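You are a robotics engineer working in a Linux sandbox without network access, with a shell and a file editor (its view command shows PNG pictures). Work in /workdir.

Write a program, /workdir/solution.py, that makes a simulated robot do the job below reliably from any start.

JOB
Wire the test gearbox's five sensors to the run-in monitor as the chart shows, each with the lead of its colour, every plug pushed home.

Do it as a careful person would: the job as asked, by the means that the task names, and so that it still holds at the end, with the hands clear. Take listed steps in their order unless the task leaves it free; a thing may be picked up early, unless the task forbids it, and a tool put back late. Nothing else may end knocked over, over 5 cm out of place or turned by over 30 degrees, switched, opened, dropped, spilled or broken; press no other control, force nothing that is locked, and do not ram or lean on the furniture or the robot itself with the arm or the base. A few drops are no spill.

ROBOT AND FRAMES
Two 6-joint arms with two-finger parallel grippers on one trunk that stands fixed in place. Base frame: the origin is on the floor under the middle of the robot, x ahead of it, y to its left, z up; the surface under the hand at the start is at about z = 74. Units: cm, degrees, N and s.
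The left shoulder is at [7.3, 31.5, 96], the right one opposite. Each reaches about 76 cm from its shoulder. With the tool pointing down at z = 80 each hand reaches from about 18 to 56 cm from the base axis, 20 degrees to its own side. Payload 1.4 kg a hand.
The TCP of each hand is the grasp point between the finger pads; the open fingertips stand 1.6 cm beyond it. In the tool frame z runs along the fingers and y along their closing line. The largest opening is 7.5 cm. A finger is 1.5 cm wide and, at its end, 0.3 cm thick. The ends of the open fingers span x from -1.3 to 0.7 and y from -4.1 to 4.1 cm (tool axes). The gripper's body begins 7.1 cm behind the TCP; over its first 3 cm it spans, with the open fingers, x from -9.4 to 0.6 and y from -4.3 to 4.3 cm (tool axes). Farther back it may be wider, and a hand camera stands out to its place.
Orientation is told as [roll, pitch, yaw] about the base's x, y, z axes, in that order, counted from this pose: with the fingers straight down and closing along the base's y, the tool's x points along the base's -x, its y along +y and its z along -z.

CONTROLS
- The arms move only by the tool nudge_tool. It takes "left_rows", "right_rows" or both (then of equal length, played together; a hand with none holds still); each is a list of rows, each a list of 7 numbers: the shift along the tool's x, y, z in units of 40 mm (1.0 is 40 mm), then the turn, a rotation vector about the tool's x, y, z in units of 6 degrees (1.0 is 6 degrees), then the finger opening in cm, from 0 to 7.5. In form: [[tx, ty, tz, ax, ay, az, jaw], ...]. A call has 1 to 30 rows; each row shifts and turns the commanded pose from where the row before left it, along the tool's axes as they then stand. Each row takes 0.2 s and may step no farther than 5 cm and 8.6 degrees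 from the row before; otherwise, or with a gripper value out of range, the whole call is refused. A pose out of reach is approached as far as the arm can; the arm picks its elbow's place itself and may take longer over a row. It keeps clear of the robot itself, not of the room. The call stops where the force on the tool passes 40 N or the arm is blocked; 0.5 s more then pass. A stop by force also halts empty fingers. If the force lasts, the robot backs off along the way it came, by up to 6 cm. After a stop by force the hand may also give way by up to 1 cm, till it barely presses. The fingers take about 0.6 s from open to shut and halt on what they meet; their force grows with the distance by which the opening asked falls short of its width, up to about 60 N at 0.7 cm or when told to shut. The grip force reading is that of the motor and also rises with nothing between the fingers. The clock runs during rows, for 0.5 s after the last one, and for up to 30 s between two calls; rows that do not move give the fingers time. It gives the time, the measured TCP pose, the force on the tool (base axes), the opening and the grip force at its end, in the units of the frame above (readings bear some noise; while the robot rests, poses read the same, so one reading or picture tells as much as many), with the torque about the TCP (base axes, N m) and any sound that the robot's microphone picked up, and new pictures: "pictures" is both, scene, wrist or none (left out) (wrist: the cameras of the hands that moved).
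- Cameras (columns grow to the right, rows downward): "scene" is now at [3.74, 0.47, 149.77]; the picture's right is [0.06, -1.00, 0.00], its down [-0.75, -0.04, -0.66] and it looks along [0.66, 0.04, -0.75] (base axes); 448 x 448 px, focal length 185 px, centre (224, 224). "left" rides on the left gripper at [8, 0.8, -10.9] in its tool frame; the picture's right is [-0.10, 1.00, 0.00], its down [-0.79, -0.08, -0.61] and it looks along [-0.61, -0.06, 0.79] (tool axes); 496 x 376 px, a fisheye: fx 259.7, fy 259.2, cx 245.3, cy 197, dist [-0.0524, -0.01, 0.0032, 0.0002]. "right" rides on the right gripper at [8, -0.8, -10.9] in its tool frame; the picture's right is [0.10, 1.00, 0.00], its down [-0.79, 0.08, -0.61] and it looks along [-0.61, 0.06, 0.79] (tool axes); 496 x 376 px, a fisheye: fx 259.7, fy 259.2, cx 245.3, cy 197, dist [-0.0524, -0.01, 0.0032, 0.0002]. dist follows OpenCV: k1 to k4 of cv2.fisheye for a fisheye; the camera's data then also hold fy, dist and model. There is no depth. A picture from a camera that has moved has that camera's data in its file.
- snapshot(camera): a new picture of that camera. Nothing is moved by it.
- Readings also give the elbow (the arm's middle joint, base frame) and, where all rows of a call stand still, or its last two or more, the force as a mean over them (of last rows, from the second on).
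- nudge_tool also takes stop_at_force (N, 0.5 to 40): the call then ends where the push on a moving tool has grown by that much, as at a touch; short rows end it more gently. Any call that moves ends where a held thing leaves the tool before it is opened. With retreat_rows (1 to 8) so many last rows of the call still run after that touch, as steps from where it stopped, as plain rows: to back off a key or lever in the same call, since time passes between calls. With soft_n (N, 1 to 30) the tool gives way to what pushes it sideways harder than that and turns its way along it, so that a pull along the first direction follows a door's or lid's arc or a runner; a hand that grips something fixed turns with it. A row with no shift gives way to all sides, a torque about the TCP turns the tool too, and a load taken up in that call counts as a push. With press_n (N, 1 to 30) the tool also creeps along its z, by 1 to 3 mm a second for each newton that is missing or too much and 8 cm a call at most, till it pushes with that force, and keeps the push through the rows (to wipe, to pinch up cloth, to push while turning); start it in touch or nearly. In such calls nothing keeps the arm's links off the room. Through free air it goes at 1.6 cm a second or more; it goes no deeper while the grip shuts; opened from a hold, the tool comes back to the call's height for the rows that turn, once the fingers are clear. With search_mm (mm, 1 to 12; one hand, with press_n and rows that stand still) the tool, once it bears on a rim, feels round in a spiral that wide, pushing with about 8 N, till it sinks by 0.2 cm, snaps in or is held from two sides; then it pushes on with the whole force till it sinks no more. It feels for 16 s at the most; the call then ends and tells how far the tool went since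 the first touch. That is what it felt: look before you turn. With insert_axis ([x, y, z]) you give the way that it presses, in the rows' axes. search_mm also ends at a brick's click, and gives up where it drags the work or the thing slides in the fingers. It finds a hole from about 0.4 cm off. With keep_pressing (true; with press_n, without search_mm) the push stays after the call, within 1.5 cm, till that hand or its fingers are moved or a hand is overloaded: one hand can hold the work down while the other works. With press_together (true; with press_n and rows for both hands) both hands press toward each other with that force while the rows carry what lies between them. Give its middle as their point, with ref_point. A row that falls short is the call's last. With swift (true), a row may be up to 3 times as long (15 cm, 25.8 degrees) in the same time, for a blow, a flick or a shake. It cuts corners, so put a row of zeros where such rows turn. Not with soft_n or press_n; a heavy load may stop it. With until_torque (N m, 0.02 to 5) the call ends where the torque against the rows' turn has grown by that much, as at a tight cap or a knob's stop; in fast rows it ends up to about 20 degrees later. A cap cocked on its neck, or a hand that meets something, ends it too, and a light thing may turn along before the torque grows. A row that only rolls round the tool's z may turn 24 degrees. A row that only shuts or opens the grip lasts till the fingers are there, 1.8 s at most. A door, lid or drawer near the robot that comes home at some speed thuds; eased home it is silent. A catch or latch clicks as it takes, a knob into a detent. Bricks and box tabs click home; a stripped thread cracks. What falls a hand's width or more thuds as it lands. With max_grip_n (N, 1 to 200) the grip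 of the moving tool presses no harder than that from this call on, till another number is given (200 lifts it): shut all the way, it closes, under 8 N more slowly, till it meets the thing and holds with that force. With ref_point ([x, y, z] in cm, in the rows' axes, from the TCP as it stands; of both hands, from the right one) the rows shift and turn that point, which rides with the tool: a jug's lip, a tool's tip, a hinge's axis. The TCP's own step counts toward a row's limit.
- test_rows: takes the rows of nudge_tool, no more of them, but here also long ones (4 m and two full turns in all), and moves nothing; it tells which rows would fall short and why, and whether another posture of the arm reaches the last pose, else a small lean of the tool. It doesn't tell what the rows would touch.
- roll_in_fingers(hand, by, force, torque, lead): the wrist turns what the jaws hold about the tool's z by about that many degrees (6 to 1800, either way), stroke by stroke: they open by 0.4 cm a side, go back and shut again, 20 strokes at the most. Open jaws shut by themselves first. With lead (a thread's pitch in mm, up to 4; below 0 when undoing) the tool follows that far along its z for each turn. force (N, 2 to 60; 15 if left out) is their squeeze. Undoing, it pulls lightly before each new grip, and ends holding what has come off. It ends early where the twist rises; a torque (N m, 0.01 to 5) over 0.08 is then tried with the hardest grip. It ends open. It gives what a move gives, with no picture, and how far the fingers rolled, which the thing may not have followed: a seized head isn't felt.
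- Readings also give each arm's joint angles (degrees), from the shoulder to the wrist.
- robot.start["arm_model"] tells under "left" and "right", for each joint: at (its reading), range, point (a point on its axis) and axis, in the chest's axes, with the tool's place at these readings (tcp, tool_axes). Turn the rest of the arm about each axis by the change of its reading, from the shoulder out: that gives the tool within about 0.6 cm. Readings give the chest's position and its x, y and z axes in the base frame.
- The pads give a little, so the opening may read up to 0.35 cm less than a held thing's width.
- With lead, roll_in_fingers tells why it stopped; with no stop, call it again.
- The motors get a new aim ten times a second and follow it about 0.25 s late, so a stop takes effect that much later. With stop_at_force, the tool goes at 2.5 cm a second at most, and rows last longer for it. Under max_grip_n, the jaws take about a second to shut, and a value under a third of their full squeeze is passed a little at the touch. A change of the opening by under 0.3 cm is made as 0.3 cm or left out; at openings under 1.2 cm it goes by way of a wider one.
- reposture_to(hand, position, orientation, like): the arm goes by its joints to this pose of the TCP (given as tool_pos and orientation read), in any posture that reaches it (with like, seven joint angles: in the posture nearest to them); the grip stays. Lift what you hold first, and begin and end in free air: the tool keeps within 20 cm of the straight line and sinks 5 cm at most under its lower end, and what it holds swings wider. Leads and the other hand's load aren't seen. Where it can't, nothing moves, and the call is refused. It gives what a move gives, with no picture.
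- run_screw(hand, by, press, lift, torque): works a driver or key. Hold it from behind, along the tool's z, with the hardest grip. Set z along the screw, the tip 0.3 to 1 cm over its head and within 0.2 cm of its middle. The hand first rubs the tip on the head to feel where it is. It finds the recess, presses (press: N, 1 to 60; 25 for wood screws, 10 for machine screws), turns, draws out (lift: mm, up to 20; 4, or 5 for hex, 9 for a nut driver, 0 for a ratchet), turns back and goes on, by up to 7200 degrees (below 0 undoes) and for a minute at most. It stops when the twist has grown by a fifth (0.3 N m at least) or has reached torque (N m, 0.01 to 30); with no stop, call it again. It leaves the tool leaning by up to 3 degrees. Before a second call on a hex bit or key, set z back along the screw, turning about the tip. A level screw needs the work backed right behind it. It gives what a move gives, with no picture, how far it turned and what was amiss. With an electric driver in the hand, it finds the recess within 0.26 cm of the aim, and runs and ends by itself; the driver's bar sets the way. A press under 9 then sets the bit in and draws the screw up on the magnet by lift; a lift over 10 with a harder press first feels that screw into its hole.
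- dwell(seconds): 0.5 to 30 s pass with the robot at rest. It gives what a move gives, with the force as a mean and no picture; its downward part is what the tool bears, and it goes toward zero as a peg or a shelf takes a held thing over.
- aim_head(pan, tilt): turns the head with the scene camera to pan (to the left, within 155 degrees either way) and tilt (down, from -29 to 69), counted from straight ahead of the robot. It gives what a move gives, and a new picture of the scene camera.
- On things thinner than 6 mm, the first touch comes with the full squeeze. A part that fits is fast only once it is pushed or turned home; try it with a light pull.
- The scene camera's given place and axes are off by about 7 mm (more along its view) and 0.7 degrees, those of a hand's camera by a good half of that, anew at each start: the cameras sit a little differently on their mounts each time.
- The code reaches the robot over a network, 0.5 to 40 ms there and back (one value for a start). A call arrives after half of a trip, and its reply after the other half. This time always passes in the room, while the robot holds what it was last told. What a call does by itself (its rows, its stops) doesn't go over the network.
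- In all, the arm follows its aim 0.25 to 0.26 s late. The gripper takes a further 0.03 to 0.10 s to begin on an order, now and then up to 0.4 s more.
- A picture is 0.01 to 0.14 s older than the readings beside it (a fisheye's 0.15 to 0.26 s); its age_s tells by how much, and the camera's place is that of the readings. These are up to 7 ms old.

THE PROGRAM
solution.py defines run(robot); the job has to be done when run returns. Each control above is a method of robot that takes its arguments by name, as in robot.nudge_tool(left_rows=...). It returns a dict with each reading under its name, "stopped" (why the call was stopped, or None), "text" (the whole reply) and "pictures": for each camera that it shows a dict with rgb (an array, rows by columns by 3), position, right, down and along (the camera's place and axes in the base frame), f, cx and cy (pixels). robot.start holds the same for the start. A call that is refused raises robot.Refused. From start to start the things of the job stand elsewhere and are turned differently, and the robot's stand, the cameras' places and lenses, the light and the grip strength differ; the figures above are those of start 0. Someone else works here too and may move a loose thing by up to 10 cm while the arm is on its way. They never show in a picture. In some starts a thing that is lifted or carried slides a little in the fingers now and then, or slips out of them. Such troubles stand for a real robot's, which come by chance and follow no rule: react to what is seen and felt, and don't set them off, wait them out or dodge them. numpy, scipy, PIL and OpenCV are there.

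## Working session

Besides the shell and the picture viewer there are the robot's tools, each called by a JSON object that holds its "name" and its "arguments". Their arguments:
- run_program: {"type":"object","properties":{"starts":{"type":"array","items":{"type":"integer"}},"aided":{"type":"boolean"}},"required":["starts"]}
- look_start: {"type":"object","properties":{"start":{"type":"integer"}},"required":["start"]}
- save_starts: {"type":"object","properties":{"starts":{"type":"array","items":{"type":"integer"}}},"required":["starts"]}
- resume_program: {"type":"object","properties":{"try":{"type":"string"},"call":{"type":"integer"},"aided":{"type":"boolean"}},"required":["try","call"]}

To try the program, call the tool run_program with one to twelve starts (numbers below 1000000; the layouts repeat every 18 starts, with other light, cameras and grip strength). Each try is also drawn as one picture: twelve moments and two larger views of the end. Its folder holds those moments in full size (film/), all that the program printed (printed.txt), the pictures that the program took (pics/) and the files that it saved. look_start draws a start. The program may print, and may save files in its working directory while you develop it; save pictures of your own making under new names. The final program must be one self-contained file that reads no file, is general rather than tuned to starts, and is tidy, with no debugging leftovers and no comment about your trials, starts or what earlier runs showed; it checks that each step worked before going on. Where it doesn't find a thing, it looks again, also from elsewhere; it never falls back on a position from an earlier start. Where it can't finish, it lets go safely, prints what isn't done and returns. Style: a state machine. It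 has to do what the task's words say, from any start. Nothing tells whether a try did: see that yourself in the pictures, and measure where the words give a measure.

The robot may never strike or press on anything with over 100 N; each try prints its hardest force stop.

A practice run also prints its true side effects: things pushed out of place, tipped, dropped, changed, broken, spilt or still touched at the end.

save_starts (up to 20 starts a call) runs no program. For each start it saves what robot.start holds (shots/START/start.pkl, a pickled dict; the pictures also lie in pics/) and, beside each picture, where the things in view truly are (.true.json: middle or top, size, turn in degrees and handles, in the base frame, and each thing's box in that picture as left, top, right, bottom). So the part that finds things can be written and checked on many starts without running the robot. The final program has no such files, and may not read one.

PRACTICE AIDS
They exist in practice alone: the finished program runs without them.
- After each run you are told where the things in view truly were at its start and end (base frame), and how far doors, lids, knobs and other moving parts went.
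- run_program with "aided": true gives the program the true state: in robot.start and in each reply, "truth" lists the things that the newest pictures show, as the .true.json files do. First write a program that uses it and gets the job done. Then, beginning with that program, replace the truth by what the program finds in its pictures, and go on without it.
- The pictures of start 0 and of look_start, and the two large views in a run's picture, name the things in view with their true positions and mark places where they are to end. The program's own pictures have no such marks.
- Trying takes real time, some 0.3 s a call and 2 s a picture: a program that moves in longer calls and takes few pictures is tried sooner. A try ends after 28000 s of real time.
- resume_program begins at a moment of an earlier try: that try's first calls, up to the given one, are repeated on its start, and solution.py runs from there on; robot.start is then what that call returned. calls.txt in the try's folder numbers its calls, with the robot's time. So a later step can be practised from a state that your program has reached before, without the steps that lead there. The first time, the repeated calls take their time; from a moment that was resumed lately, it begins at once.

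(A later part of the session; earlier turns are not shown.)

```bash
cd /workdir && wc -l src/* && cat src/g_job.py
```

```text
    7 src/0_head.txt
  188 src/a_geom.py
  377 src/b_arm.py
  132 src/c_stand.py
  252 src/d_plugs.py
  196 src/e_bench.py
   89 src/f_chart.py
  696 src/g_job.py
    6 src/h_run.py
 1943 total


# ---------------------------------------------------------------- the job

MOUTH = PLUG_COLLAR - PLUG_TIP
PATIENCE = 20
HEAD_VIEWS = ((5.0, 60.0), (14.0, 54.0), (0.0, 50.0), (-12.0, 45.0), (25.0, 50.0), (-30.0, 40.0), (0.0, 35.0))
CALIBRATION_VIEWS = ((-10, 16, 13, 55, 0), (-8, 2, 10, 55, 0), (-10, 20, 14, 55, -40), (-12, 8, 14, 50, 20), (-8, 26, 10, 55, 0))
SIGHTINGS = ((0.3, -1.0), (0.7, -1.3), (0.3, -1.9))
PECKS = ((0.0, 0.0), (0.0, -7.0), (0.0, 6.0), (0.3, 0.0), (-0.3, 0.0))
PUSHES = (12.0, 15.0, 17.0, 19.0, 21.0, 23.0)
JAWS = (2.9, 2.3, 3.7)
TUGS = ((0.0, 30.0, 6.0), (0.0, -30.0, 6.0), (-16.0, 0.0, 0.0), (0.0, 42.0, 16.0), (0.0, -42.0, 16.0))


class Job:
    """A state machine: each state is a method that does one step, checks it and names the next state."""

    def __init__(self, robot):
        self.robot = robot
        self.calibration = Calibration()
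        self.arms = []
        self.arms += [Arm(robot, hand, self.calibration, self.arms) for hand in HANDS]
        self.bench = Bench(self.calibration)
        self.chart = {}
        self.efforts = dict.fromkeys((*COLOURS, None), 0)
        self.tried = []
        self.colour = None
        self.socket = None
        self.placings = 0
        self.pecks = dict.fromkeys(range(10), 0)
        self.pushes = dict.fromkeys(range(10), 0)
        self.snapped = set()
        self.home = set()
        self.inspected = set()
        self.state = "read_chart"

    def step(self):
        try:
            self.state = getattr(self, self.state)()
        except (Setback, self.robot.Refused) as trouble:
            print(f"{self.colour or 'setting up'}, {self.state}: {trouble}")
            self.efforts[self.colour] += 1
            self.state = "finish" if self.efforts[self.colour] > (2 * PATIENCE if self.colour else 3) else "recover"
        self.listen()

    def listen(self):
        """A plug snaps as it goes home; a pop that was not meant may have been any plug coming loose."""
        if any([arm.heard("pop") for arm in self.arms]):
            self.pushes.update(dict.fromkeys(self.snapped, 3))
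            self.snapped.clear()
            self.inspected.clear()
        if any([arm.heard("snap") for arm in self.arms]):
            self.snapped.add(self.socket)

    def attempt(self, action, *arguments):
        try:
            action(*arguments)
        except (Setback, self.robot.Refused) as trouble:
            print(f"finishing: {trouble}")

    def log(self, *words):
        pass

    # -- moving about

    def use(self, arm):
        """Make this arm the working one, with the other out of its way."""
        if arm is not self.arm:
            self.rest()
        self.arm = arm
        if arm.astray:
            arm.take_over(arm.reading)

    def travel(self, goal, jaw=None, step=4.0):
        """Take the hand to a pose by the lowest way that keeps clear of everything."""
        arm = self.arm

        def gap(angles):
            return min(self.bench.clearance(arm, angles), arm.platform_gap(angles) + 1.0)

        for height, back in ((10.0, 0.0), (10.0, 5.0), (16.0, 2.0), (20.0, 0.0), (26.0, 0.0), (26.0, 8.0), (7.0, 2.0)):
            ends = arm.tool(), goal
            vias = [shifted(pose, [-back, 0, max(0.0, BENCH_Z + height - pose[2, 3])]) for pose in ends]
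            vias = [via for via, end in zip(vias, ends) if separation(via, end)[0] > 1.0 and arm.reaches(via)]
            path = arm.route([*vias, goal], step)
            least = min(1.5, gap(arm.angles()) - 0.3, gap(path[-1]) - 0.3)
            if all(gap(angles) > least for angles in path):
                return arm.follow(path, jaw)
        raise Setback("no clear way for the hand")

    def rest(self):
        self.travel(self.arm.facing([28.0, self.arm.side * 44.0, BENCH_Z + 22.0], 20.0))

    def let_go(self, jaw=3.4):
        """Open the fingers and lift them clear."""
        arm = self.arm
        arm.release(jaw)
        tool = arm.tool()
        arm.move(shifted(tool, [0, 0, 2.5]), shifted(tool, [0, 0, 6.0]), step=2.0)

    def set_down(self, y, yaw):
        """Set the held plug down in front of the stand, as near to this y and yaw as there is room."""
        arm = self.arm
        y = arm.side * np.clip(arm.side * y, -16.0, 48.0)
        for shift, share in itertools.product((0.0, 6.0, 12.0), (1.0, 0.7, 0.4, 0.0)):
            place = np.array([self.bench.stand[0, 3] - 11.0, y + shift * np.sign(arm.side * 25.0 - y), BENCH_Z + 3.5])
            pose = arm.facing(place, self.tilt, share * np.clip(wrap(yaw - arm.bearing(place)), -70.0, 70.0))
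            if all(self.bench.room(arm, each, 30.0) > 0.5 for each in (pose, hover_pose(pose))):
                self.travel(pose, step=3.0)
                self.let_go(4.0)
                self.bench.loose[self.colour][1:] = [pose]
                self.log("set down")
                return
        raise Setback("no place to set the plug down")

    def hang(self, over):
        """Raise the lead till it hangs free over this place; tells whether it does.

        One that is caught drags the hand down, and is tugged to one side and the other.
        """
        arm = self.arm
        pose = hang_pose(arm, over, self.forward)
        lag = arm.haul(pose)
        self.log("hung", lag)
        for x, y, lower in TUGS:
            tug = hang_pose(arm, over + [x, arm.side * y, 0], self.forward, lower)
            if lag > 1.7 and self.bench.room(arm, tug) > 1.0:
                arm.haul(hang_pose(arm, over, self.forward, lower + 3.0), tug)
                self.log("hung", "tug", tug[2, 3] - arm.tool()[2, 3], arm.force)
                lag = arm.haul(pose, step=2.0)
                arm.read(self.robot.dwell(seconds=3.0))
                self.log("hung", lag)
        return lag <= 1.7

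    # -- keeping track of the leads

    def survey(self, x, y, colours):
        """Look down at a stretch of the bench; gives the plugs of these colours that are seen."""
        arm, place = self.arm, apply(self.bench.stand, [x, y, 0.0])
        poses = [watching(tool_pose(place, tilt), 30.0) for tilt in (10.0, 20.0)]
        poses += [watching(arm.facing(place, tilt), 26.0 + 0.2 * tilt) for tilt in (15.0, 25.0, 35.0, 45.0)]
        for pose in poses:
            if self.bench.room(arm, pose, 30.0) > 1.0:
                self.travel(pose, jaw=1.5)
                found = self.bench.note(Sight(arm.look()), colours)
                self.log("survey", x, y, found)
                return found
        return {colour: [] for colour in colours}

    def merge(self, colour, plugs):
        old = [p for p in self.bench.loose[colour] if all(separation(p, q)[0] > 2.6 for q in plugs)]
        self.bench.loose[colour] = (plugs + old)[:2]

    def open_sockets(self, colour):
        return [socket for socket in self.chart[colour] if socket not in self.bench.filled]

    def seated_socket(self):
        return next(socket for socket in self.chart[self.colour] if socket in self.bench.filled)

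    def wirers(self, sockets):
        """The arms that reach all of these sockets."""
        return [arm for arm in self.arms if all(self.bench.plan_roll(arm, socket) is not None for socket in sockets)]

    def nearest_wirer(self, *sockets):
        return min(self.wirers(sockets), key=lambda arm: -arm.side * (SOCKET_Y[sockets[0]] - 4.0))

    def errands(self, colour, carrier):
        """For a lead with both ends loose: who could take the second plug, with the socket for the first."""
        first, second = self.chart[colour]
        return [(taker, socket) for socket, other in ((first, second), (second, first))
                for taker in self.wirers([other]) if carrier in self.wirers([socket])]

    def failures(self, plug, *way):
        """How often taking this plug, in this way or in any, has come to nothing."""
        return sum(separation(plug, old)[0] < 3.0 for old, old_way in self.tried if way in ((), old_way))

    def threat(self, colour):
        """How surely this lead, once wired, would hang over a loose plug of another."""
        places = [self.bench.local(plug[:3, 3]) for other in COLOURS if other != colour and self.efforts[other] < PATIENCE // 2
                  for plug in self.bench.loose[other]]
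        return max([0.0] + [np.exp(-((y - SOCKET_Y[socket]) / 5.5) ** 4) for _, y, _ in places for socket in self.chart[colour]])

    def grip_options(self, wirers):
        """The ways to take a loose plug of the current lead, each with its cost first."""
        bench = self.bench
        for plug, arm, forward, tilt in itertools.product(bench.loose[self.colour], self.arms, (True, False),
                                                          (GRIP_TILT, FETCH_TILT)):
            mismatch = bench.plan_grip(arm, plug, forward, bend=32.0, tilt=tilt)
            if mismatch is not None:
                cost = abs(mismatch) / 12.0 + bench.clutter(self.colour, plug, 2.5, 2.0) + 2.0 * (arm is not self.arm)
                cost += max(0.0, 3.0 - bench.room(arm, grip_pose(plug, forward, mismatch, tilt))) / 2.0
                cost += 45.0 if tilt == FETCH_TILT else 10.0 * (not forward) + 20.0 * (arm not in wirers)
                yield cost + 7.0 * self.failures(plug, arm, forward, tilt), plug, arm, forward, tilt

    # -- at a socket

    def held_in_socket(self):
        """The held plug's pose in the frame of a plug that is home."""
        return inverse(self.bench.seated_pose(self.socket)) @ self.arm.tool() @ self.held

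    def depth(self):
        """How far the held plug is beyond home."""
        return self.held_in_socket()[0, 3]

    def stray(self):
        """How far the held plug's axis passes from the middle of the hole (y and z)."""
        plug = self.held_in_socket()
        return apply(plug, [min(PLUG_TIP, PLUG_COLLAR - plug[0, 3]), 0, 0])[1:]

    def in_line(self, depth, twist=0.0):
        """The tool's pose with the held plug in line with its socket."""
        return self.bench.seated_pose(self.socket, depth, self.roll + twist) @ inverse(self.held)

    def press(self, depths, forces=0.0, twists=0.0, aside=(0.0, 0.0), across=(0.0, 0.0)):
        """Go through these depths in line with the socket, or `aside` of it, with forces along and `across` it."""
        arm, path, loads = self.arm, [], []
        angles = arm.angles()
        for depth, twist, y, z, *force in np.broadcast(depths, twists, *np.transpose(aside), forces, *np.transpose(across)):
            angles = arm.chain.solve(shifted(self.in_line(depth, twist), [0, y, z]), angles, exact=False)
            path.append(angles)
            loads.append(arm.strain(angles, self.held[:3, 3], self.bench.stand[:3, :3] @ force))
        arm.follow(path, loads=loads)

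    def pulse(self, force):
        """Push once with this force, twisting and rocking the plug.

        The hand's aim starts behind the plug and catches up, for one that runs ahead wedges the pin.
        """
        rows = np.arange(20)
        full = np.interp(rows, [0, 3, 16, 19], [0.0, 1.0, 1.0, 0.0])
        depths = np.minimum(self.depth() + np.interp(rows, [3, 16, 19], [-0.5, 0.8, 0.4]), 0.1)
        twists = -self.arm.side * 5.0 * full * (1.0 - np.cos(1.15 * rows))
        rocking = full[:, None] * np.c_[2.5 * np.sin(0.8 * rows), 0.5 + 1.5 * np.cos(0.8 * rows)]
        self.press(depths, 3.5 + (force - 3.5) * full, twists, across=rocking)
        self.log("pushed", force, self.depth(), self.stray(), self.arm.force, self.arm.sounds)

    def stroke(self, depth, aside):
        """Come forward to this depth with a short run-up; the joints repeat such a stroke closely."""
        start = depth - 1.1
        back = np.linspace(self.depth(), start, int(abs(self.depth() - start) / 0.6) + 2)[1:]
        self.press([*back, *np.linspace(start, depth, 4)], aside=aside)

    def rehearse(self, short, depth, target):
        """Try a stroke in free air, then make it with its error allowed for; gives the offset that this took."""
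        self.stroke(short, target)
        self.log("rehearsed", self.depth() - MOUTH, self.stray())
        aside = 2.0 * target - self.stray()
        self.stroke(depth, aside)
        return aside

    def draw_back(self):
        """Draw the pin back from its socket, in ever harder tugs; tells whether it came."""
        rows = np.arange(10)
        for force in (3.0, 8.0, 13.0, 16.0, 19.0, 22.0, 25.0):
            self.press(np.interp(rows, [1, 9], [self.depth(), MOUTH - 2.0]), np.interp(rows, [0, 2, 3, 6], [0.0, -force, -force, 0.0]),
                       -self.arm.side * np.interp(rows, [0, 3, 6], [0.0, 7.0, 0.0]))
            self.log("drawn", force, self.depth() - MOUTH)
            if self.depth() < MOUTH - 0.7:
                self.snapped.discard(self.socket)
                self.arm.sounds = ""
                return True
        return False

    def shed(self):
        """Dip the pin, back off and rise, so that a lead that lies across it slides off."""
        arm, poses = self.arm, []
        for back, rise, dip in ((3.0, 0.5, 25.0), (6.0, 2.0, 40.0), (6.0, 10.0, 40.0), (4.0, 10.0, 20.0), (3.0, 7.0, 0.0)):
            plug = nudged(self.bench.seated_pose(self.socket, MOUTH - back), [0, 0, rise, 0, dip, 0])
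            poses.append(plug @ frame(axes=rot([self.roll, 0, 0])) @ inverse(self.held))
        poses = [pose for pose in poses if self.bench.room(arm, pose) > 0.3]
        if poses:
            arm.move(*poses, step=2.5)

    def look_at_held(self, slide):
        """Correct the calibration by the open holes, and see how the plug sits in the fingers; gives the holes."""
        arm = self.arm
        view = arm.look()
        holes = register(arm, view, 1.0, 1, self.bench.empty_sockets())
        tool, sight = arm.tool(), Sight(view)
        edge = np.interp(arm.width, [1.5, 1.8, 1.93, 2.0], [0.0, 19.0, 30.0, 45.0])
        doubt = spread(slide, 0.06, 0.3, 0.7 + 0.1 * edge, 7.0, 0.7)
        plug, _, share = max((trace_plug(sight, self.colour, rolled(tool @ self.held, roll), doubt) for roll in {edge, -edge}),
                             key=lambda fit: fit[2])
        plug = tool @ squared(inverse(tool) @ plug)
        change = inverse(tool @ self.held) @ plug
        if share > 0.45:
            self.held = inverse(tool) @ plug
        self.log("held", holes, arm.width, share, change[:3, 3], rotvec(change[:3, :3])[1], self.depth() - MOUTH, self.stray())
        return holes

    def over_socket(self):
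        self.roll = self.bench.plan_roll(self.arm, self.socket)
        return shifted(self.bench.seated_pose(self.socket, 0.0, self.roll) @ inverse(HELD_FORWARD), [-2.0, 0, 8.0])

    def look_at_socket(self):
        """How far beyond home the plug in the current socket is, seen from above; raises if it is not there."""
        arm, bench, socket = self.arm, self.bench, self.socket
< truncated lines 311-414 >
...[:2], [-11.0, -46.0], [4.0, 56.0]) for place in expected]
        others = [(-10.0, y) for y in np.arange(-44.0, 53.0, 16.0)] + [(x, y) for x in (4.0, 16.0) for y in (50.0, -40.0)]
        middle = likely[0][1] if likely else SOCKET_Y[sockets[0]]
        bench.loose[colour], options = [], []
        for index, (x, y) in enumerate(likely + sorted(others, key=lambda place: abs(place[1] - middle) + 1.5 * place[0])):
            self.use(self.arm if y * self.arm.side > -14.0 else self.arms[self.arm.side > 0])
            self.merge(colour, self.survey(x, y, [colour])[colour])
            options = sorted(self.grip_options(wirers), key=lambda option: option[0])
            if len(bench.loose[colour]) >= len(sockets) or options and (options[0][0] < 18.0 or index + 1 >= len(likely)):
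                break
        if options:
            _, self.plug, arm, self.forward, self.tilt = options[0]
            self.ready = self.forward and arm in wirers and self.tilt == GRIP_TILT
            partners = [plug[:3, 3] for plug in bench.loose[colour] if plug is not self.plug]
            partners += [place for place in expected if np.linalg.norm(place - self.plug[:3, 3]) > 3.0][-1:]
            self.partner = (partners + [np.array([30.0, self.plug[1, 3], PLUG_Z])])[0]
            if len(sockets) == 2 or self.failures(self.plug) < 3 and (self.ready or self.placings < 2):
                self.use(arm)
                return "take_plug"
        if len(sockets) == 1:
            self.socket = self.seated_socket()
            self.efforts[colour] += 1
            return "unplug"
        self.efforts[colour] += PATIENCE // 2
        return "choose_lead"

    def take_plug(self):
        """Look at the plug from above and from between the fingers, and grip it."""
        arm, colour, plug, forward, tilt = self.arm, self.colour, self.plug, self.forward, self.tilt
        self.bench.loose[colour] = [plug, frame(self.partner)][:len(self.open_sockets(colour))]
        jaw = JAWS[self.failures(plug, arm, forward, tilt) % len(JAWS)]
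        self.tried.append((plug, (arm, forward, tilt)))

        def plan():
            mismatch = self.bench.plan_grip(arm, plug, forward, 30.0, tilt=tilt)
            if mismatch is None:
                raise Setback("the plug cannot be gripped as it lies")
            return mismatch

        for _ in range(3):
            mismatch = plan()
            self.travel(hover_pose(grip_pose(plug, forward, mismatch, tilt)), jaw=jaw + 0.04 * abs(mismatch))
            sight = Sight(arm.look())
            fit, _, seen = sight.plug_near(colour, plug[:3, 3], heading_of(plug) + np.arange(-24, 25, 12), 2.5)
            self.log("hover", seen, fit, mismatch, forward, tilt, arm.hand)
            distance, angle = separation(seen, plug)
            if fit < 0.42 or angle > 90.0:
                raise Setback("the plug does not lie as it was seen")
            plug = seen
            if distance < 1.5 and angle < 15.0:
                break
        plug, doubt, share = trace_lying_plug(sight, colour, plug)
        self.log("above", plug, np.degrees(np.arcsin(-plug[2, 0])), np.degrees(np.arctan2(plug[2, 1], plug[2, 2])), share)
        mismatch = plan()
        grip = grip_pose(plug, forward, mismatch, tilt)
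        arm.move(shifted(grip, [0, 0, 3.0]), shifted(grip, [0, 0, 1.1]), jaw=jaw + 0.04 * abs(mismatch), step=1.5)
        closer, _, share = trace_plug(Sight(arm.look()), colour, plug, doubt + spread(0.15, 0.15, 0.15, 1.0, 1.0, 1.0))
        self.log("low", closer, np.degrees(np.arcsin(-closer[2, 0])), share)
        if share > 0.35:
            plug = closer
        grip = grip_pose(plug, forward, mismatch, tilt)
        arm.move(grip, step=0.4)
        arm.settle(grip, slack=(0.22, 0.22, 0.14), lean=2.5, tries=2)
        self.held = between_fingers(arm.tool(), plug)
        self.log("gripping", arm.tool()[:3, 3] - grip[:3, 3], arm.force)
        if not arm.shut(on_edge=np.abs(plug[2, 1:3]).min() > 0.2):
            raise Setback(f"the fingers shut to {arm.width} cm, so not on the plug alone")
        self.log("gripped", arm.width, forward, self.ready)
        self.tried.pop()
        self.misses = 0
        if tilt == FETCH_TILT:
            return "fetch"
        if len(self.open_sockets(colour)) == 2:
            return "lay_out"
        self.socket = self.open_sockets(colour)[0]
        return "aim" if self.ready else "put_down"

    def fetch(self):
        """Shift a plug that can only be gripped from above toward the open bench before the stand."""
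        arm, bench = self.arm, self.bench
        self.efforts[self.colour] += 1
        tool = arm.tool()
        way = np.array([bench.stand[0, 3] - 10.0, arm.side * np.clip(arm.side * tool[1, 3], 0.0, 48.0), 0.0])
        way = (way - tool[:3, 3]) * [1, 1, 0]
        pose = shifted(tool, way * min(1.0, 7.0 / np.linalg.norm(way)) + [0, 0, 0.7])
        arm.move(shifted(tool, [0, 0, 2.5]), shifted(pose, [0, 0, 2.0]), pose, step=1.5)
        bench.loose[self.colour][0] = arm.tool() @ self.held
        self.let_go()
        self.log("set down")
        return "find_plug"

    def lay_out(self):
        """Lift the lead till its other plug dangles, and lay that where it can be gripped forward."""
        arm, colour, forward, bench = self.arm, self.colour, self.forward, self.bench
        if self.ready:
            errands = self.errands(colour, arm)
        else:
            errands = [(taker, None) for taker in self.wirers(self.chart[colour])]
            self.efforts[colour] += 1
        plan = bench.plan_laying(colour, arm, errands)
        if plan is None:
            raise Setback("no place to lay the lead out")
        _, spot, self.socket = plan
        self.log("spot", spot, self.socket, plan[0])
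        tool = arm.tool()
        x = np.clip(self.partner[0], 39.0, 46.0) if self.partner[0] > 31.0 else 28.0
        over = np.array([x, arm.side * np.clip(arm.side * self.partner[1], 2.0, 54.0), 0])
        while not arm.reaches(hang_pose(arm, over, forward)):
            over += 0.1 * (np.array([42.0, arm.side * 15.0, 0]) - over)
        between = (over + tool[:3, 3]) / 2
        bench.loose[colour] = [frame(over), spot]
        bench.leads[colour][:] = 0.0
        self.travel(arm.facing([*between[:2], BENCH_Z + 36.0], 55.0))
        span = LEAD_SPAN + 1.0
        if self.hang(over):
            arm.haul(hang_pose(arm, apply(spot, [4.0, 0, 0]), forward), step=2.0)
        else:
            spot, span, self.ready = level_pose([*over[:2], PLUG_Z], arm.side * 80.0), 40.0, False
            self.tried.append((self.plug, (arm, forward, self.tilt)))
        bench.loose[colour] = [spot, frame(over)]
        self.log("over spot")
        arm.haul(*[hang_pose(arm, apply(spot, [-along, 0, 0]), forward, lower)
                   for along, lower in ((-3.0, 4.0), (2.0, 9.0), (9.0, 15.0), (21.0, 27.0))], step=2.5)
        self.log("laid")
        self.placings = 0
        if self.ready:
            del bench.loose[colour][1:]
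            return "aim"
        way = np.sign(spot[1, 0])
        self.set_down(spot[1, 3] - way * span, way * 90.0 + 180.0 * forward)
        return "find_plug"

    def put_down(self):
        """Set the held plug down so that it can be gripped afresh."""
        arm, colour = self.arm, self.colour
        self.placings += 1
        self.efforts[colour] += 1
        sockets, plug = self.open_sockets(colour), None
        if len(sockets) == 1 and self.tilt == GRIP_TILT:
            plug = self.bench.plan_placing(colour, arm, self.forward, self.wirers(sockets), self.seated_socket())
        self.log("placing", plug)
        if plug is None:
            self.set_down(arm.tool()[1, 3], 0.0)
            return "find_plug"
        pose = shifted(grip_pose(plug, self.forward), [0, 0, 0.5])
        self.travel(hover_pose(pose), step=3.0)
        arm.move(pose, step=2.0)
        self.bench.loose[colour] = [plug]
        self.let_go()
        self.log("set down")
        return "find_plug"

    def aim(self):
        """Bring the pin just below its socket, and see the hole and how the plug sits in the fingers."""
        arm = self.arm
        if self.misses >= 4:
            raise Setback("the pin does not find its hole")
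        if self.misses:
            self.held = self.sighted
        if self.misses == 2:
            self.shed()
        if self.misses in (0, 2):
            self.roll = self.bench.plan_roll(arm, self.socket)
            self.travel(shifted(self.in_line(MOUTH - 4.0), [0, 0, -1.0]), step=3.0)
        self.hidden = False
        for offset in SIGHTINGS:
            self.rehearse(MOUTH - 2.2, MOUTH - 2.2, rot([self.roll, 0, 0])[1:, 1:] @ np.multiply(offset, [arm.side, 1.0]))
            before = self.stray()
            holes = self.look_at_held(0.1 if self.misses else 0.4)
            self.hidden |= self.socket not in holes
            if min(self.bench.room(arm, self.in_line(depth)) for depth in (0.0, MOUTH - 1.0)) < -0.5:
                raise Setback("the plug sits askew in the fingers")
            if self.socket in holes and np.linalg.norm(self.stray() - before) < 0.7:
                break
            if not holes:
                self.calibration.doubt(arm.hand)
        return "enter"

    def enter(self):
        """Set the pin on the face just above the hole; pressed on, it slides down and in.

        A pin that has hidden its hole may stand higher than it seems, and is pushed only if it sinks in at once.
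        """
        beside, dip = PECKS[self.pecks[self.socket] % len(PECKS) if self.misses else 0]
        self.pecks[self.socket] += bool(self.misses)
        self.sighted, self.held = self.held, nudged(self.held, [0, 0, 0, 0, dip, 0])
        aside = self.rehearse(MOUTH - 0.9, MOUTH + 0.2, np.array([beside, 0.4]))
        self.log("at mouth", self.depth() - MOUTH, self.stray(), self.arm.force)
        rows = np.arange(10)
        self.press(MOUTH + np.interp(rows, [0, 9], [0.3, 1.3]), aside=aside + np.outer(0.2 * np.sin(1.4 * rows), [1.0, 0.0]))
        self.log("entered", self.depth() - MOUTH, self.stray(), self.arm.force)
        likely = (0.15 if self.hidden else -1.0) < self.depth() - MOUTH < 1.15 and np.linalg.norm(self.stray()) < 0.8
        self.misses += 2 if self.hidden and not likely else 1
        return "push" if likely or not self.draw_back() else "aim"

    def push(self):
        """Push the plug in pulses, harder each time, till it snaps home."""
        arm, socket = self.arm, self.socket
        try:
            for force in PUSHES:
                self.pulse(force)
                if "snap" in arm.sounds:
                    break
                missed = self.depth() < MOUTH + 0.06 * force - 0.2 or np.linalg.norm(self.stray()) > 1.0
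                if missed and self.draw_back():
                    return "aim"
            self.press(min(self.depth(), 0.0), [4.0, 9.0, 12.0, 12.0, 8.0, 3.0, 1.0, 0.0])
        except Setback as trouble:
            print(f"{self.colour}, push: {trouble}")
        self.listen()
        self.pushes[socket] += 1
        astray = self.depth() < MOUTH + 1.0 or np.linalg.norm(self.stray()) > 1.0
        stuck = self.pushes[socket] % 2 == 0 and self.depth() < -0.3
        if socket not in self.snapped and (astray or stuck) and arm.holding and self.draw_back():
            self.bench.filled.pop(socket, None)
            self.use(arm)
            self.misses = max(2, self.misses)
            return "aim"
        return "check_seat"

    def check_seat(self):
        """Let go of the plug and see that it is home."""
        arm = self.arm
        arm.release()
        self.bench.filled[self.socket] = self.colour
        if not self.open_sockets(self.colour):
            self.bench.loose[self.colour] = []
        arm.move(shifted(arm.tool(), [-0.5, 0, 2.5]), self.over_socket(), step=2.0)
        self.use(arm)
        return "find_plug" if self.is_home(self.look_at_socket()) or self.pushes[self.socket] > 5 else "push_again"

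    def push_again(self):
        self.grip_seated(self.nearest_wirer(self.socket))
        self.misses, self.sighted = 1, self.held
        return "push"

    def unplug(self):
        """Draw the seated plug out again, to lay the lead out anew."""
        self.grip_seated(self.nearest_wirer(self.socket, *self.chart[self.colour]))
        if not self.draw_back():
            self.arm.release()
            raise Setback("the plug does not come out")
        del self.bench.filled[self.socket]
        self.partner = ([plug[:3, 3] for plug in self.bench.loose[self.colour]] + [np.array([30.0, self.arm.tool()[1, 3], PLUG_Z])])[0]
        self.misses = self.pushes[self.socket] = 0
        return "lay_out"

    def recover(self):
        """After a setback: get the hand clear and its command in step, and take up the lead again."""
        arm = self.arm
        if self.colour is None:
            return "read_chart"
        if not arm.holding:
            arm.release(max(arm.jaw, 2.9))
        elif arm.tool()[2, 3] > BENCH_Z + 45.0:
            self.use(arm)
            return "lay_out"
        elif self.socket is not None and self.depth() > MOUTH - 1.0 and np.linalg.norm(self.stray()) < 2.0:
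            if not self.draw_back():
                return "push"
        tool = arm.tool()
        rise = shifted(tool, [0, 0, max(0.5, BENCH_Z + 11.0 - tool[2, 3])])
        poses = [pose for pose in (shifted(rise, [-1.5, 0, 0]), rise, shifted(rise, [2.0, 0, 0])) if arm.reaches(pose)]
        if poses:
            arm.move(poses[0], step=3.0)
        self.use(arm)
        return "put_down" if arm.holding else "find_plug"

    def inspect(self):
        """Look at every plug once more; one that is not home is taken up again."""
        for socket in sorted(set(self.bench.filled) - self.inspected)[::int(self.arm.side)]:
            self.socket, self.colour = socket, self.bench.filled[socket]
            self.inspected.add(socket)
            self.use(self.nearest_wirer(socket))
            self.travel(self.over_socket(), jaw=3.2)
            if not self.is_home(self.look_at_socket()) and self.pushes[socket] <= 5:
                return "push_again"
        return "finish"

    def finish(self):
        """Let go of anything held, take the hands clear and tell what is not done."""
        arm = self.arm
        if arm.holding:
            self.attempt(self.set_down, arm.tool()[1, 3], 0.0)
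        if arm.holding or arm.tool()[2, 3] < BENCH_Z + 9.0:
            self.attempt(self.let_go)
        if self.colour:
            self.attempt(self.rest)
        undone = [] if self.chart else ["the chart was not read, so nothing is wired"]
        for colour, sockets in self.chart.items():
            undone += [f"the {colour} lead is not home in {SOCKET_NAMES[socket]}" for socket in sockets if socket not in self.home]
        print("Not done: " + "; ".join(undone) if undone else "All five leads are wired as the chart shows.")
        return None
```

```bash
cd /workdir && sed -n 305,420p src/g_job.py
```

```text
                              for roll in (self.roll / 2, self.roll / 2 + 45.0)), key=lambda fit: fit[2])
        depth = (inverse(bench.seated_pose(socket)) @ plug)[0, 3]
        self.log("seat", socket, holes, depth, share, sight.cover(self.colour, plug))
        if share < 0.5 and sight.cover(self.colour, plug) < 0.5:
            del bench.filled[socket]
            self.snapped.discard(socket)
            bench.loose[self.colour].insert(0, bench.seated_pose(socket, -8.0))
            raise Setback("the plug is not in its socket")
        return depth

    def is_home(self, depth):
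        """A plug is home if it has snapped in and looks home, or if it looks so closely and is pushed no farther."""
        self.listen()
        if depth > -0.8 if self.socket in self.snapped else self.pushes[self.socket] >= 3 and depth > -0.3:
            self.home.add(self.socket)
        return self.socket in self.home

    def grip_seated(self, arm):
        """Take hold of the plug in the current socket."""
        self.use(arm)
        self.inspected.discard(self.socket)
        self.held, self.forward, self.ready, self.tilt = HELD_FORWARD, True, True, GRIP_TILT
        self.travel(self.over_socket(), jaw=3.2)
        depth = self.look_at_socket()
        grip = self.in_line(depth)
        arm.move(shifted(grip, [-0.3, 0, 2.5]), grip, step=1.5)
        arm.settle(grip, slack=(0.2, 0.12, 0.12), lean=1.5, tries=3)
        for jaw in (2.3, 1.8, 1.35):
            arm.release(jaw)
        self.held = between_fingers(arm.tool(), self.bench.seated_pose(self.socket, depth))
        if not arm.shut(on_edge=True):
            raise Setback("the fingers did not get the plug")

    # -- states

    def read_chart(self):
        """With the arms out of the way, find the chart's board, which also places the stand, and read it."""
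        for arm in self.arms:
            arm.take_over(tool_pose([33.0, arm.side * (38.0 + 5.0 * self.efforts[None]), 93.0], 20.0))
        sightings = []
        for pan, tilt in HEAD_VIEWS:
            sightings += find_board(View(self.robot.aim_head(pan=pan, tilt=tilt)["pictures"]["scene"]))
            if len(sightings) >= 2:
                place, board = (np.mean(part, axis=0) for part in zip(*sightings))
                chart, certainty = read_board(board)
                self.log("chart", chart, certainty, [place for place, _ in sightings])
                if certainty > 0.15:
                    self.chart = chart
                    self.calibration.restart(place)
                    return "calibrate"
        raise Setback("the chart cannot be read")

    def calibrate(self):
        """Show each hand's camera the sockets from several sides, and its own fingertips; then look for the leads."""
        for arm in self.arms:
            self.arm, seen, stand = arm, 0, self.bench.stand
            for x, y, z, tilt, yaw in CALIBRATION_VIEWS:
                arm.move(tool_pose(apply(stand, [x, 2.0 + arm.side * y, z]), tilt, arm.side * yaw))
                seen += bool(register(arm, arm.look(), 1.0 if seen else 4.5, 3 if seen else 5))
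            if seen < 3:
                raise Setback("the sockets are not seen")
            for y in (22.0, 12.0, 30.0):
                arm.move(tool_pose(apply(stand, [-14.0, 2.0 + arm.side * y, 10.0])))
                if register_fingers(arm, arm.look()):
                    break
            self.log("calibrated", arm.hand, seen, y, self.calibration.values[-3:])
            for y in ((36.0, 54.0) if arm.side > 0 else (-24.0, -42.0)):
                for colour, plugs in self.survey(-9.0, y, COLOURS).items():
                    self.merge(colour, plugs)
            self.rest()
        return "choose_lead"

    def choose_lead(self):
        """Of the leads that will cover no other, first one that has to change hands, then the easiest to lay out."""
        options = []
        for colour in COLOURS:
            sockets, plugs = self.open_sockets(colour), self.bench.loose[colour]
            if sockets and self.efforts[colour] < PATIENCE:
                arm = min(self.wirers(sockets), key=lambda arm: -arm.side * sum(plug[1, 3] for plug in plugs))
                plan = self.bench.plan_laying(colour, arm, self.errands(colour, arm))
                passes = bool(plugs) and plugs[0][1, 3] * arm.side < -10.0
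                options.append(((plan[0] if plan else 50.0) + 20.0 * (not plugs) - 100.0 * passes + 250.0 * self.threat(colour)
                                + 500.0 * (self.efforts[colour] >= PATIENCE // 2), colour))
        if not options:
            return "inspect"
        self.colour, self.placings = min(options)[1], 0
        self.inspected.clear()
        self.log("lead", self.colour, options)
        return "find_plug"

    def find_plug(self):
        """Look for the lead's loose plugs, first where they should be, and choose one and a grip for it."""
        colour, bench = self.colour, self.bench
        sockets = self.open_sockets(colour)
        if not sockets or self.efforts[colour] >= PATIENCE:
            return "choose_lead"
        wirers = self.wirers(sockets)
        expected = [plug[:3, 3] for plug in bench.loose[colour]]
        likely = [np.clip(bench.local(place)[:2], [-11.0, -46.0], [4.0, 56.0]) for place in expected]
        others = [(-10.0, y) for y in np.arange(-44.0, 53.0, 16.0)] + [(x, y) for x in (4.0, 16.0) for y in (50.0, -40.0)]
        middle = likely[0][1] if likely else SOCKET_Y[sockets[0]]
        bench.loose[colour], options = [], []
        for index, (x, y) in enumerate(likely + sorted(others, key=lambda place: abs(place[1] - middle) + 1.5 * place[0])):
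            self.use(self.arm if y * self.arm.side > -14.0 else self.arms[self.arm.side > 0])
            self.merge(colour, self.survey(x, y, [colour])[colour])
            options = sorted(self.grip_options(wirers), key=lambda option: option[0])
            if len(bench.loose[colour]) >= len(sockets) or options and (options[0][0] < 18.0 or index + 1 >= len(likely)):
                break
        if options:
            _, self.plug, arm, self.forward, self.tilt = options[0]
            self.ready = self.forward and arm in wirers and self.tilt == GRIP_TILT
            partners = [plug[:3, 3] for plug in bench.loose[colour] if plug is not self.plug]
            partners += [place for place in expected if np.linalg.norm(place - self.plug[:3, 3]) > 3.0][-1:]
            self.partner = (partners + [np.array([30.0, self.plug[1, 3], PLUG_Z])])[0]
            if len(sockets) == 2 or self.failures(self.plug) < 3 and (self.ready or self.placings < 2):
                self.use(arm)
```

```bash
cd /workdir && cat src/e_bench.py src/h_run.py src/0_head.txt
```

```text
# ---------------------------------------------------------------- what lies where, and where the hand fits

GRIP_TILT = 45.0
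FETCH_TILT = 5.0
YAW_RANGE = 100.0
LEAD_SPAN = 53.0


def grip_pose(plug, forward, mismatch=0.0, tilt=GRIP_TILT):
    """The tool's pose on a lying plug, with the pin away from the hand (forward) or toward it."""
    droop = np.clip(-np.degrees(np.arcsin(plug[2, 0])), -8.0, 14.0) if forward else 0.0
    place = level_pose(plug[:3, 3], heading_of(plug) + mismatch + (0.0 if forward else 180.0))
    offset = [0.0, 0, 1.15] if tilt < GRIP_TILT else [-1.0 if forward else -0.2, 0, 1.0]
    return nudged(place, [0, 0, 0, 0, droop, 0]) @ tool_pose(offset, tilt)


def squared(plug):
    """A plug's pose in the tool frame, rolled so that its sides face the fingers."""
    return rolled(plug, np.degrees(np.arctan2(plug[1, 2], plug[1, 1])))


def between_fingers(tool, plug):
    """A plug's pose in the tool frame once the fingers have shut on it."""
    local = inverse(tool) @ plug
    axis = local[:3, 0] * [1, 0, 1] / np.hypot(local[0, 0], local[2, 0])
    return frame(local[:3, 3] * [1, 0, 1], np.c_[axis, [0, 1, 0], np.cross(axis, [0, 1, 0])])


def hover_pose(grip):
    return shifted(grip, [0, 0, 7.0])


def watching(pose, distance):
    """The tool's pose, with the same axes, whose camera has this pose's place in clear view below the fingers."""
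    return pose @ frame(-(np.array([8.0, 0, -10.9]) + distance * rot([0, -17.0, 0])[:, 2]))


def hang_pose(arm, place, forward, lower=0.0):
    """The tool's pose when the far plug of the lead that it holds dangles over `place`, or `lower` cm below that."""
    height = (70.0 if forward else 63.0) - lower
    tilt = np.interp(height, [25.0, 45.0, 63.0, 71.0], [45.0, 68.0, 100.0, 118.0])
    offset = rot([0, 0, arm.bearing(place)]) @ [1.5 if forward else -6.0, 0, 0]
    return arm.facing([place[0] + offset[0], place[1] + offset[1], BENCH_Z + height], tilt)


HELD_FORWARD = inverse(grip_pose(np.eye(4), True))


class Bench:
    """The loose plugs as last seen, the filled sockets, and a map of the leads on the bench."""

    CELL = 0.5

    def __init__(self, calibration):
        self.calibration = calibration
        self.loose = {colour: [] for colour in COLOURS}
        self.filled = {}
        width, height = ((BENCH_HIGH - BENCH_LOW) / self.CELL).astype(int)
        self.cells = grid([*BENCH_LOW, 0.4], [self.CELL, 0, 0], [0, self.CELL, 0], width, height)
        self.leads = {colour: np.zeros((height, width), np.float32) for colour in COLOURS}

    @property
    def stand(self):
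        return self.calibration.stand()

    def local(self, point):
        return apply(inverse(self.stand), point)

    def empty_sockets(self):
        return [socket for socket in range(10) if socket not in self.filled]

    def seated_pose(self, socket, depth=0.0, roll=0.0):
        """A plug in line with a socket, `depth` cm beyond home."""
        return self.stand @ frame([depth - PLUG_COLLAR, SOCKET_Y[socket], SOCKET_HEIGHT], rot([roll, 0, 0]))

    def solids(self):
        plugs = [box_points(low, high) + [0, SOCKET_Y[socket], 0] for socket in self.filled
                 for low, high in (([-4.5, -0.9, 4.1], [0, 0.9, 5.9]), ([-7.0, -0.4, 3.5], [-4.5, 0.4, 5.3]))]
        return [MONITOR, SENSOR_ROW, GEARBOX, *plugs]

    def clearance(self, arm, angles):
        """The distance of the hand and the wrist's motors from the nearest solid thing."""
        tool, joints, _ = arm.chain.linkage(angles)
        points = self.local(np.vstack([joints[3:5], apply(tool, HAND_POINTS)]))
        radii = np.r_[5.0, 7.5, np.zeros(len(HAND_POINTS))]
        return min((box_distance(box, points) - radii).min() for box in [WALL, *self.solids()])

    def room(self, arm, pose, bend=17.0):
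        """The clearance at a tool pose; below zero also where it is out of reach."""
        angles = arm.easy_posture(pose, bend=bend)
        return -1.0 if angles is None else self.clearance(arm, angles)

    def note(self, sight, colours):
        """Take in what a view shows of the leads; gives the loose plugs of these colours that it shows."""
        for box in self.solids():
            sight.hide(apply(self.stand, box))
        points = apply(self.stand, self.cells)
        rays = points - sight.view.pose[:3, 3]
        distance = np.linalg.norm(rays, axis=-1)
        near = (distance < 42.0) & (-rays[..., 2] > 0.45 * distance)
        for colour in COLOURS:
            own, shown = sight.from_above(points, colour)
            self.leads[colour] = np.where(near & (shown > 0.8), own, self.leads[colour])
        return {colour: [pose for fit, _, pose in sight.plugs(colour, self.stand) if fit > 0.53][:2]
                for colour in colours}

    def clutter(self, colour, pose, along, across):
        """The area (square cm) of other leads within a soft-edged patch round a pose."""
        others = sum(self.leads[other] for other in COLOURS if other != colour)
        local = apply(inverse(pose) @ self.stand, self.cells[others > 0.05])
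        weight = np.exp(-(local[:, 0] / along) ** 4 - (local[:, 1] / across) ** 2)
        return (weight * others[others > 0.05]).sum() * self.CELL ** 2

    def plan_grip(self, arm, plug, forward, most=24.0, bend=17.0, tilt=GRIP_TILT):
        """How far the tool is to be turned against a plug to take it; None if it cannot be taken so."""
        for mismatch in sorted(np.arange(-most, most + 1, 6.0), key=abs):
            grip = grip_pose(plug, forward, mismatch, tilt)
            turn = wrap(heading_of(grip) + 180.0 - arm.bearing(grip[:3, 3]))
            if abs(turn) <= YAW_RANGE and all(self.room(arm, pose, bend) > 0.3 for pose in (grip, hover_pose(grip))):
                return mismatch
        return None

    def plan_roll(self, arm, socket):
        """How far a plug is to be rolled for the arm to push it into a socket; None if it is out of reach."""
        for roll in -arm.side * np.array([0.0, 10.0, 20.0, 30.0]):
            home, before = (self.seated_pose(socket, depth, roll) @ inverse(HELD_FORWARD) for depth in (0.0, -7.0))
            if arm.reaches(home, before, margin=4.0, bend=52.0 if abs(roll) < 30.0 else 40.0):
                return roll
        return None

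    def spots(self, colour):
        """Places for a loose plug whose lead runs along the stand's front, each with a cost for what is in the way."""
        others = [plug[:3, 3] + along * plug[:3, 0] for other in COLOURS if other != colour
                  for plug in self.loose[other] for along in (0.0, 2.5)] + [np.zeros(3)]
        for x, y, way in itertools.product((-12.5, -10.0, -7.0, -3.0, 1.0, 5.0), np.arange(-48.0, 57.0, 2.0), (1.0, -1.0)):
            beside = y > 44.0 + max(x, 0.0) if way > 0 else y < -34.0 - max(x, 0.0)
            if x > -10.0 and not beside:
                continue
            spot = self.stand @ level_pose([x, y, PLUG_HALF[2]], np.degrees(np.arctan2(22.0 * way, x + 13.0)))
            cost = 0.15 * self.clutter(colour, spot @ frame([-1.0, 0, 0]), 7.0, 4.5)
            cost += 0.8 * np.exp(-np.sum((apply(inverse(spot), others) / [6.5, 4.5, 9.0]) ** 2, axis=1)).sum()
            cost += 0.3 * (x < -11.0) + max(0.0, spot[1, 3] - 53.0, -45.0 - spot[1, 3]) / 3.0
            cost += sum(3.0 * np.exp(-((way * (y - SOCKET_Y[socket]) + 5.0) / 13.0) ** 4) for socket in self.filled)
            yield cost, spot, way

    def slack(self, spot, way, y):
        """The lead that is left over between a spot and a place before the stand; below zero where there is none."""
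        x, spot_y = self.local(spot[:3, 3])[:2]
        span = way * (spot_y - y)
        return LEAD_SPAN - span - 0.4 * max(0.0, x + 6.0) if span > 10.0 else -1.0

    @staticmethod
    def swing_cost(taker, plug, slack):
        """The more slack its lead has, the more a plug may swing out of the range in which it can be taken."""
        spare = YAW_RANGE + 8.0 - abs(wrap(heading_of(plug) - taker.bearing(plug[:3, 3])))
        return 2.0 * ((14.0 + 2.0 * slack) / max(spare, 1.0)) ** 2

    def plan_laying(self, colour, carrier, errands):
        """Where to lay a dangling plug.

        Each errand names an arm that could take it from there, and the socket that the carrier goes on
        to, or None.  Gives the cost, the plug's pose and the socket; None if there is no such place.
        """
        options = []
        for (cost, spot, way), (taker, socket) in itertools.product(self.spots(colour), errands):
            if socket is not None:
                slack = self.slack(spot, way, SOCKET_Y[socket])
            else:
                end = self.local([0, carrier.side * (-16.0 if way == carrier.side else 46.0), 0])[1]
                slack = max(0.0, self.slack(spot, way, end)) if way * (self.local(spot[:3, 3])[1] - end) > 10.0 else -1.0
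            if slack >= 0.0:
                options.append((cost + self.swing_cost(taker, spot, slack), spot, socket, taker))
        for cost, spot, socket, taker in sorted(options, key=lambda option: option[0])[:200]:
            if (carrier.reaches(hang_pose(carrier, apply(spot, [4.0, 0, 0]), socket is not None))
                    and all(self.plan_grip(taker, shifted(spot, offset), True, 6.0, 50.0) is not None
                            for offset in ([2.0, 0, 0], 5.0 * spot[:3, 0]))):
                return cost, spot, socket
        return None

    def plan_placing(self, colour, carrier, forward, takers, socket):
        """Where to set down by hand the free plug of a lead that is seated in `socket`; None if there is no place."""
        options = []
        for cost, spot, way in self.spots(colour):
            slack = self.slack(spot, way, SOCKET_Y[socket])
            for turn, taker in itertools.product(np.arange(-45.0, 46.0, 7.5) if slack >= 0.0 else [], takers):
                plug = spot @ frame(axes=rot([0, 0, turn]))
                if abs(wrap(heading_of(plug) + 180.0 * (not forward) - carrier.bearing(plug[:3, 3]))) < YAW_RANGE:
                    swing = self.swing_cost(taker, spot, slack) + self.swing_cost(taker, plug, slack)
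                    options.append((cost + (turn / 45.0) ** 2 + swing / 2.0, plug, taker))
        for _, plug, taker in sorted(options, key=lambda option: option[0])[:300]:
            if (self.plan_grip(carrier, plug, forward, 0.0) is not None
                    and self.plan_grip(taker, plug, True, 12.0, 40.0) is not None):
                return plug
        return None


def run(robot):
    job = Job(robot)
    while job.state:
        job.step()
"""Wire the test gearbox's five sensors to the run-in monitor as the chart shows.

The head camera reads the chart and places the test stand.  The hand cameras then calibrate each arm
on the row of sockets, and keep doing so while it works.  For each lead, a hand lifts one plug till the
other dangles and lays that where it can be gripped from behind; each plug is then aimed by sight, slid
into its hole, twisted and pushed till it snaps, and looked at.  `Job` is the state machine.
"""
```

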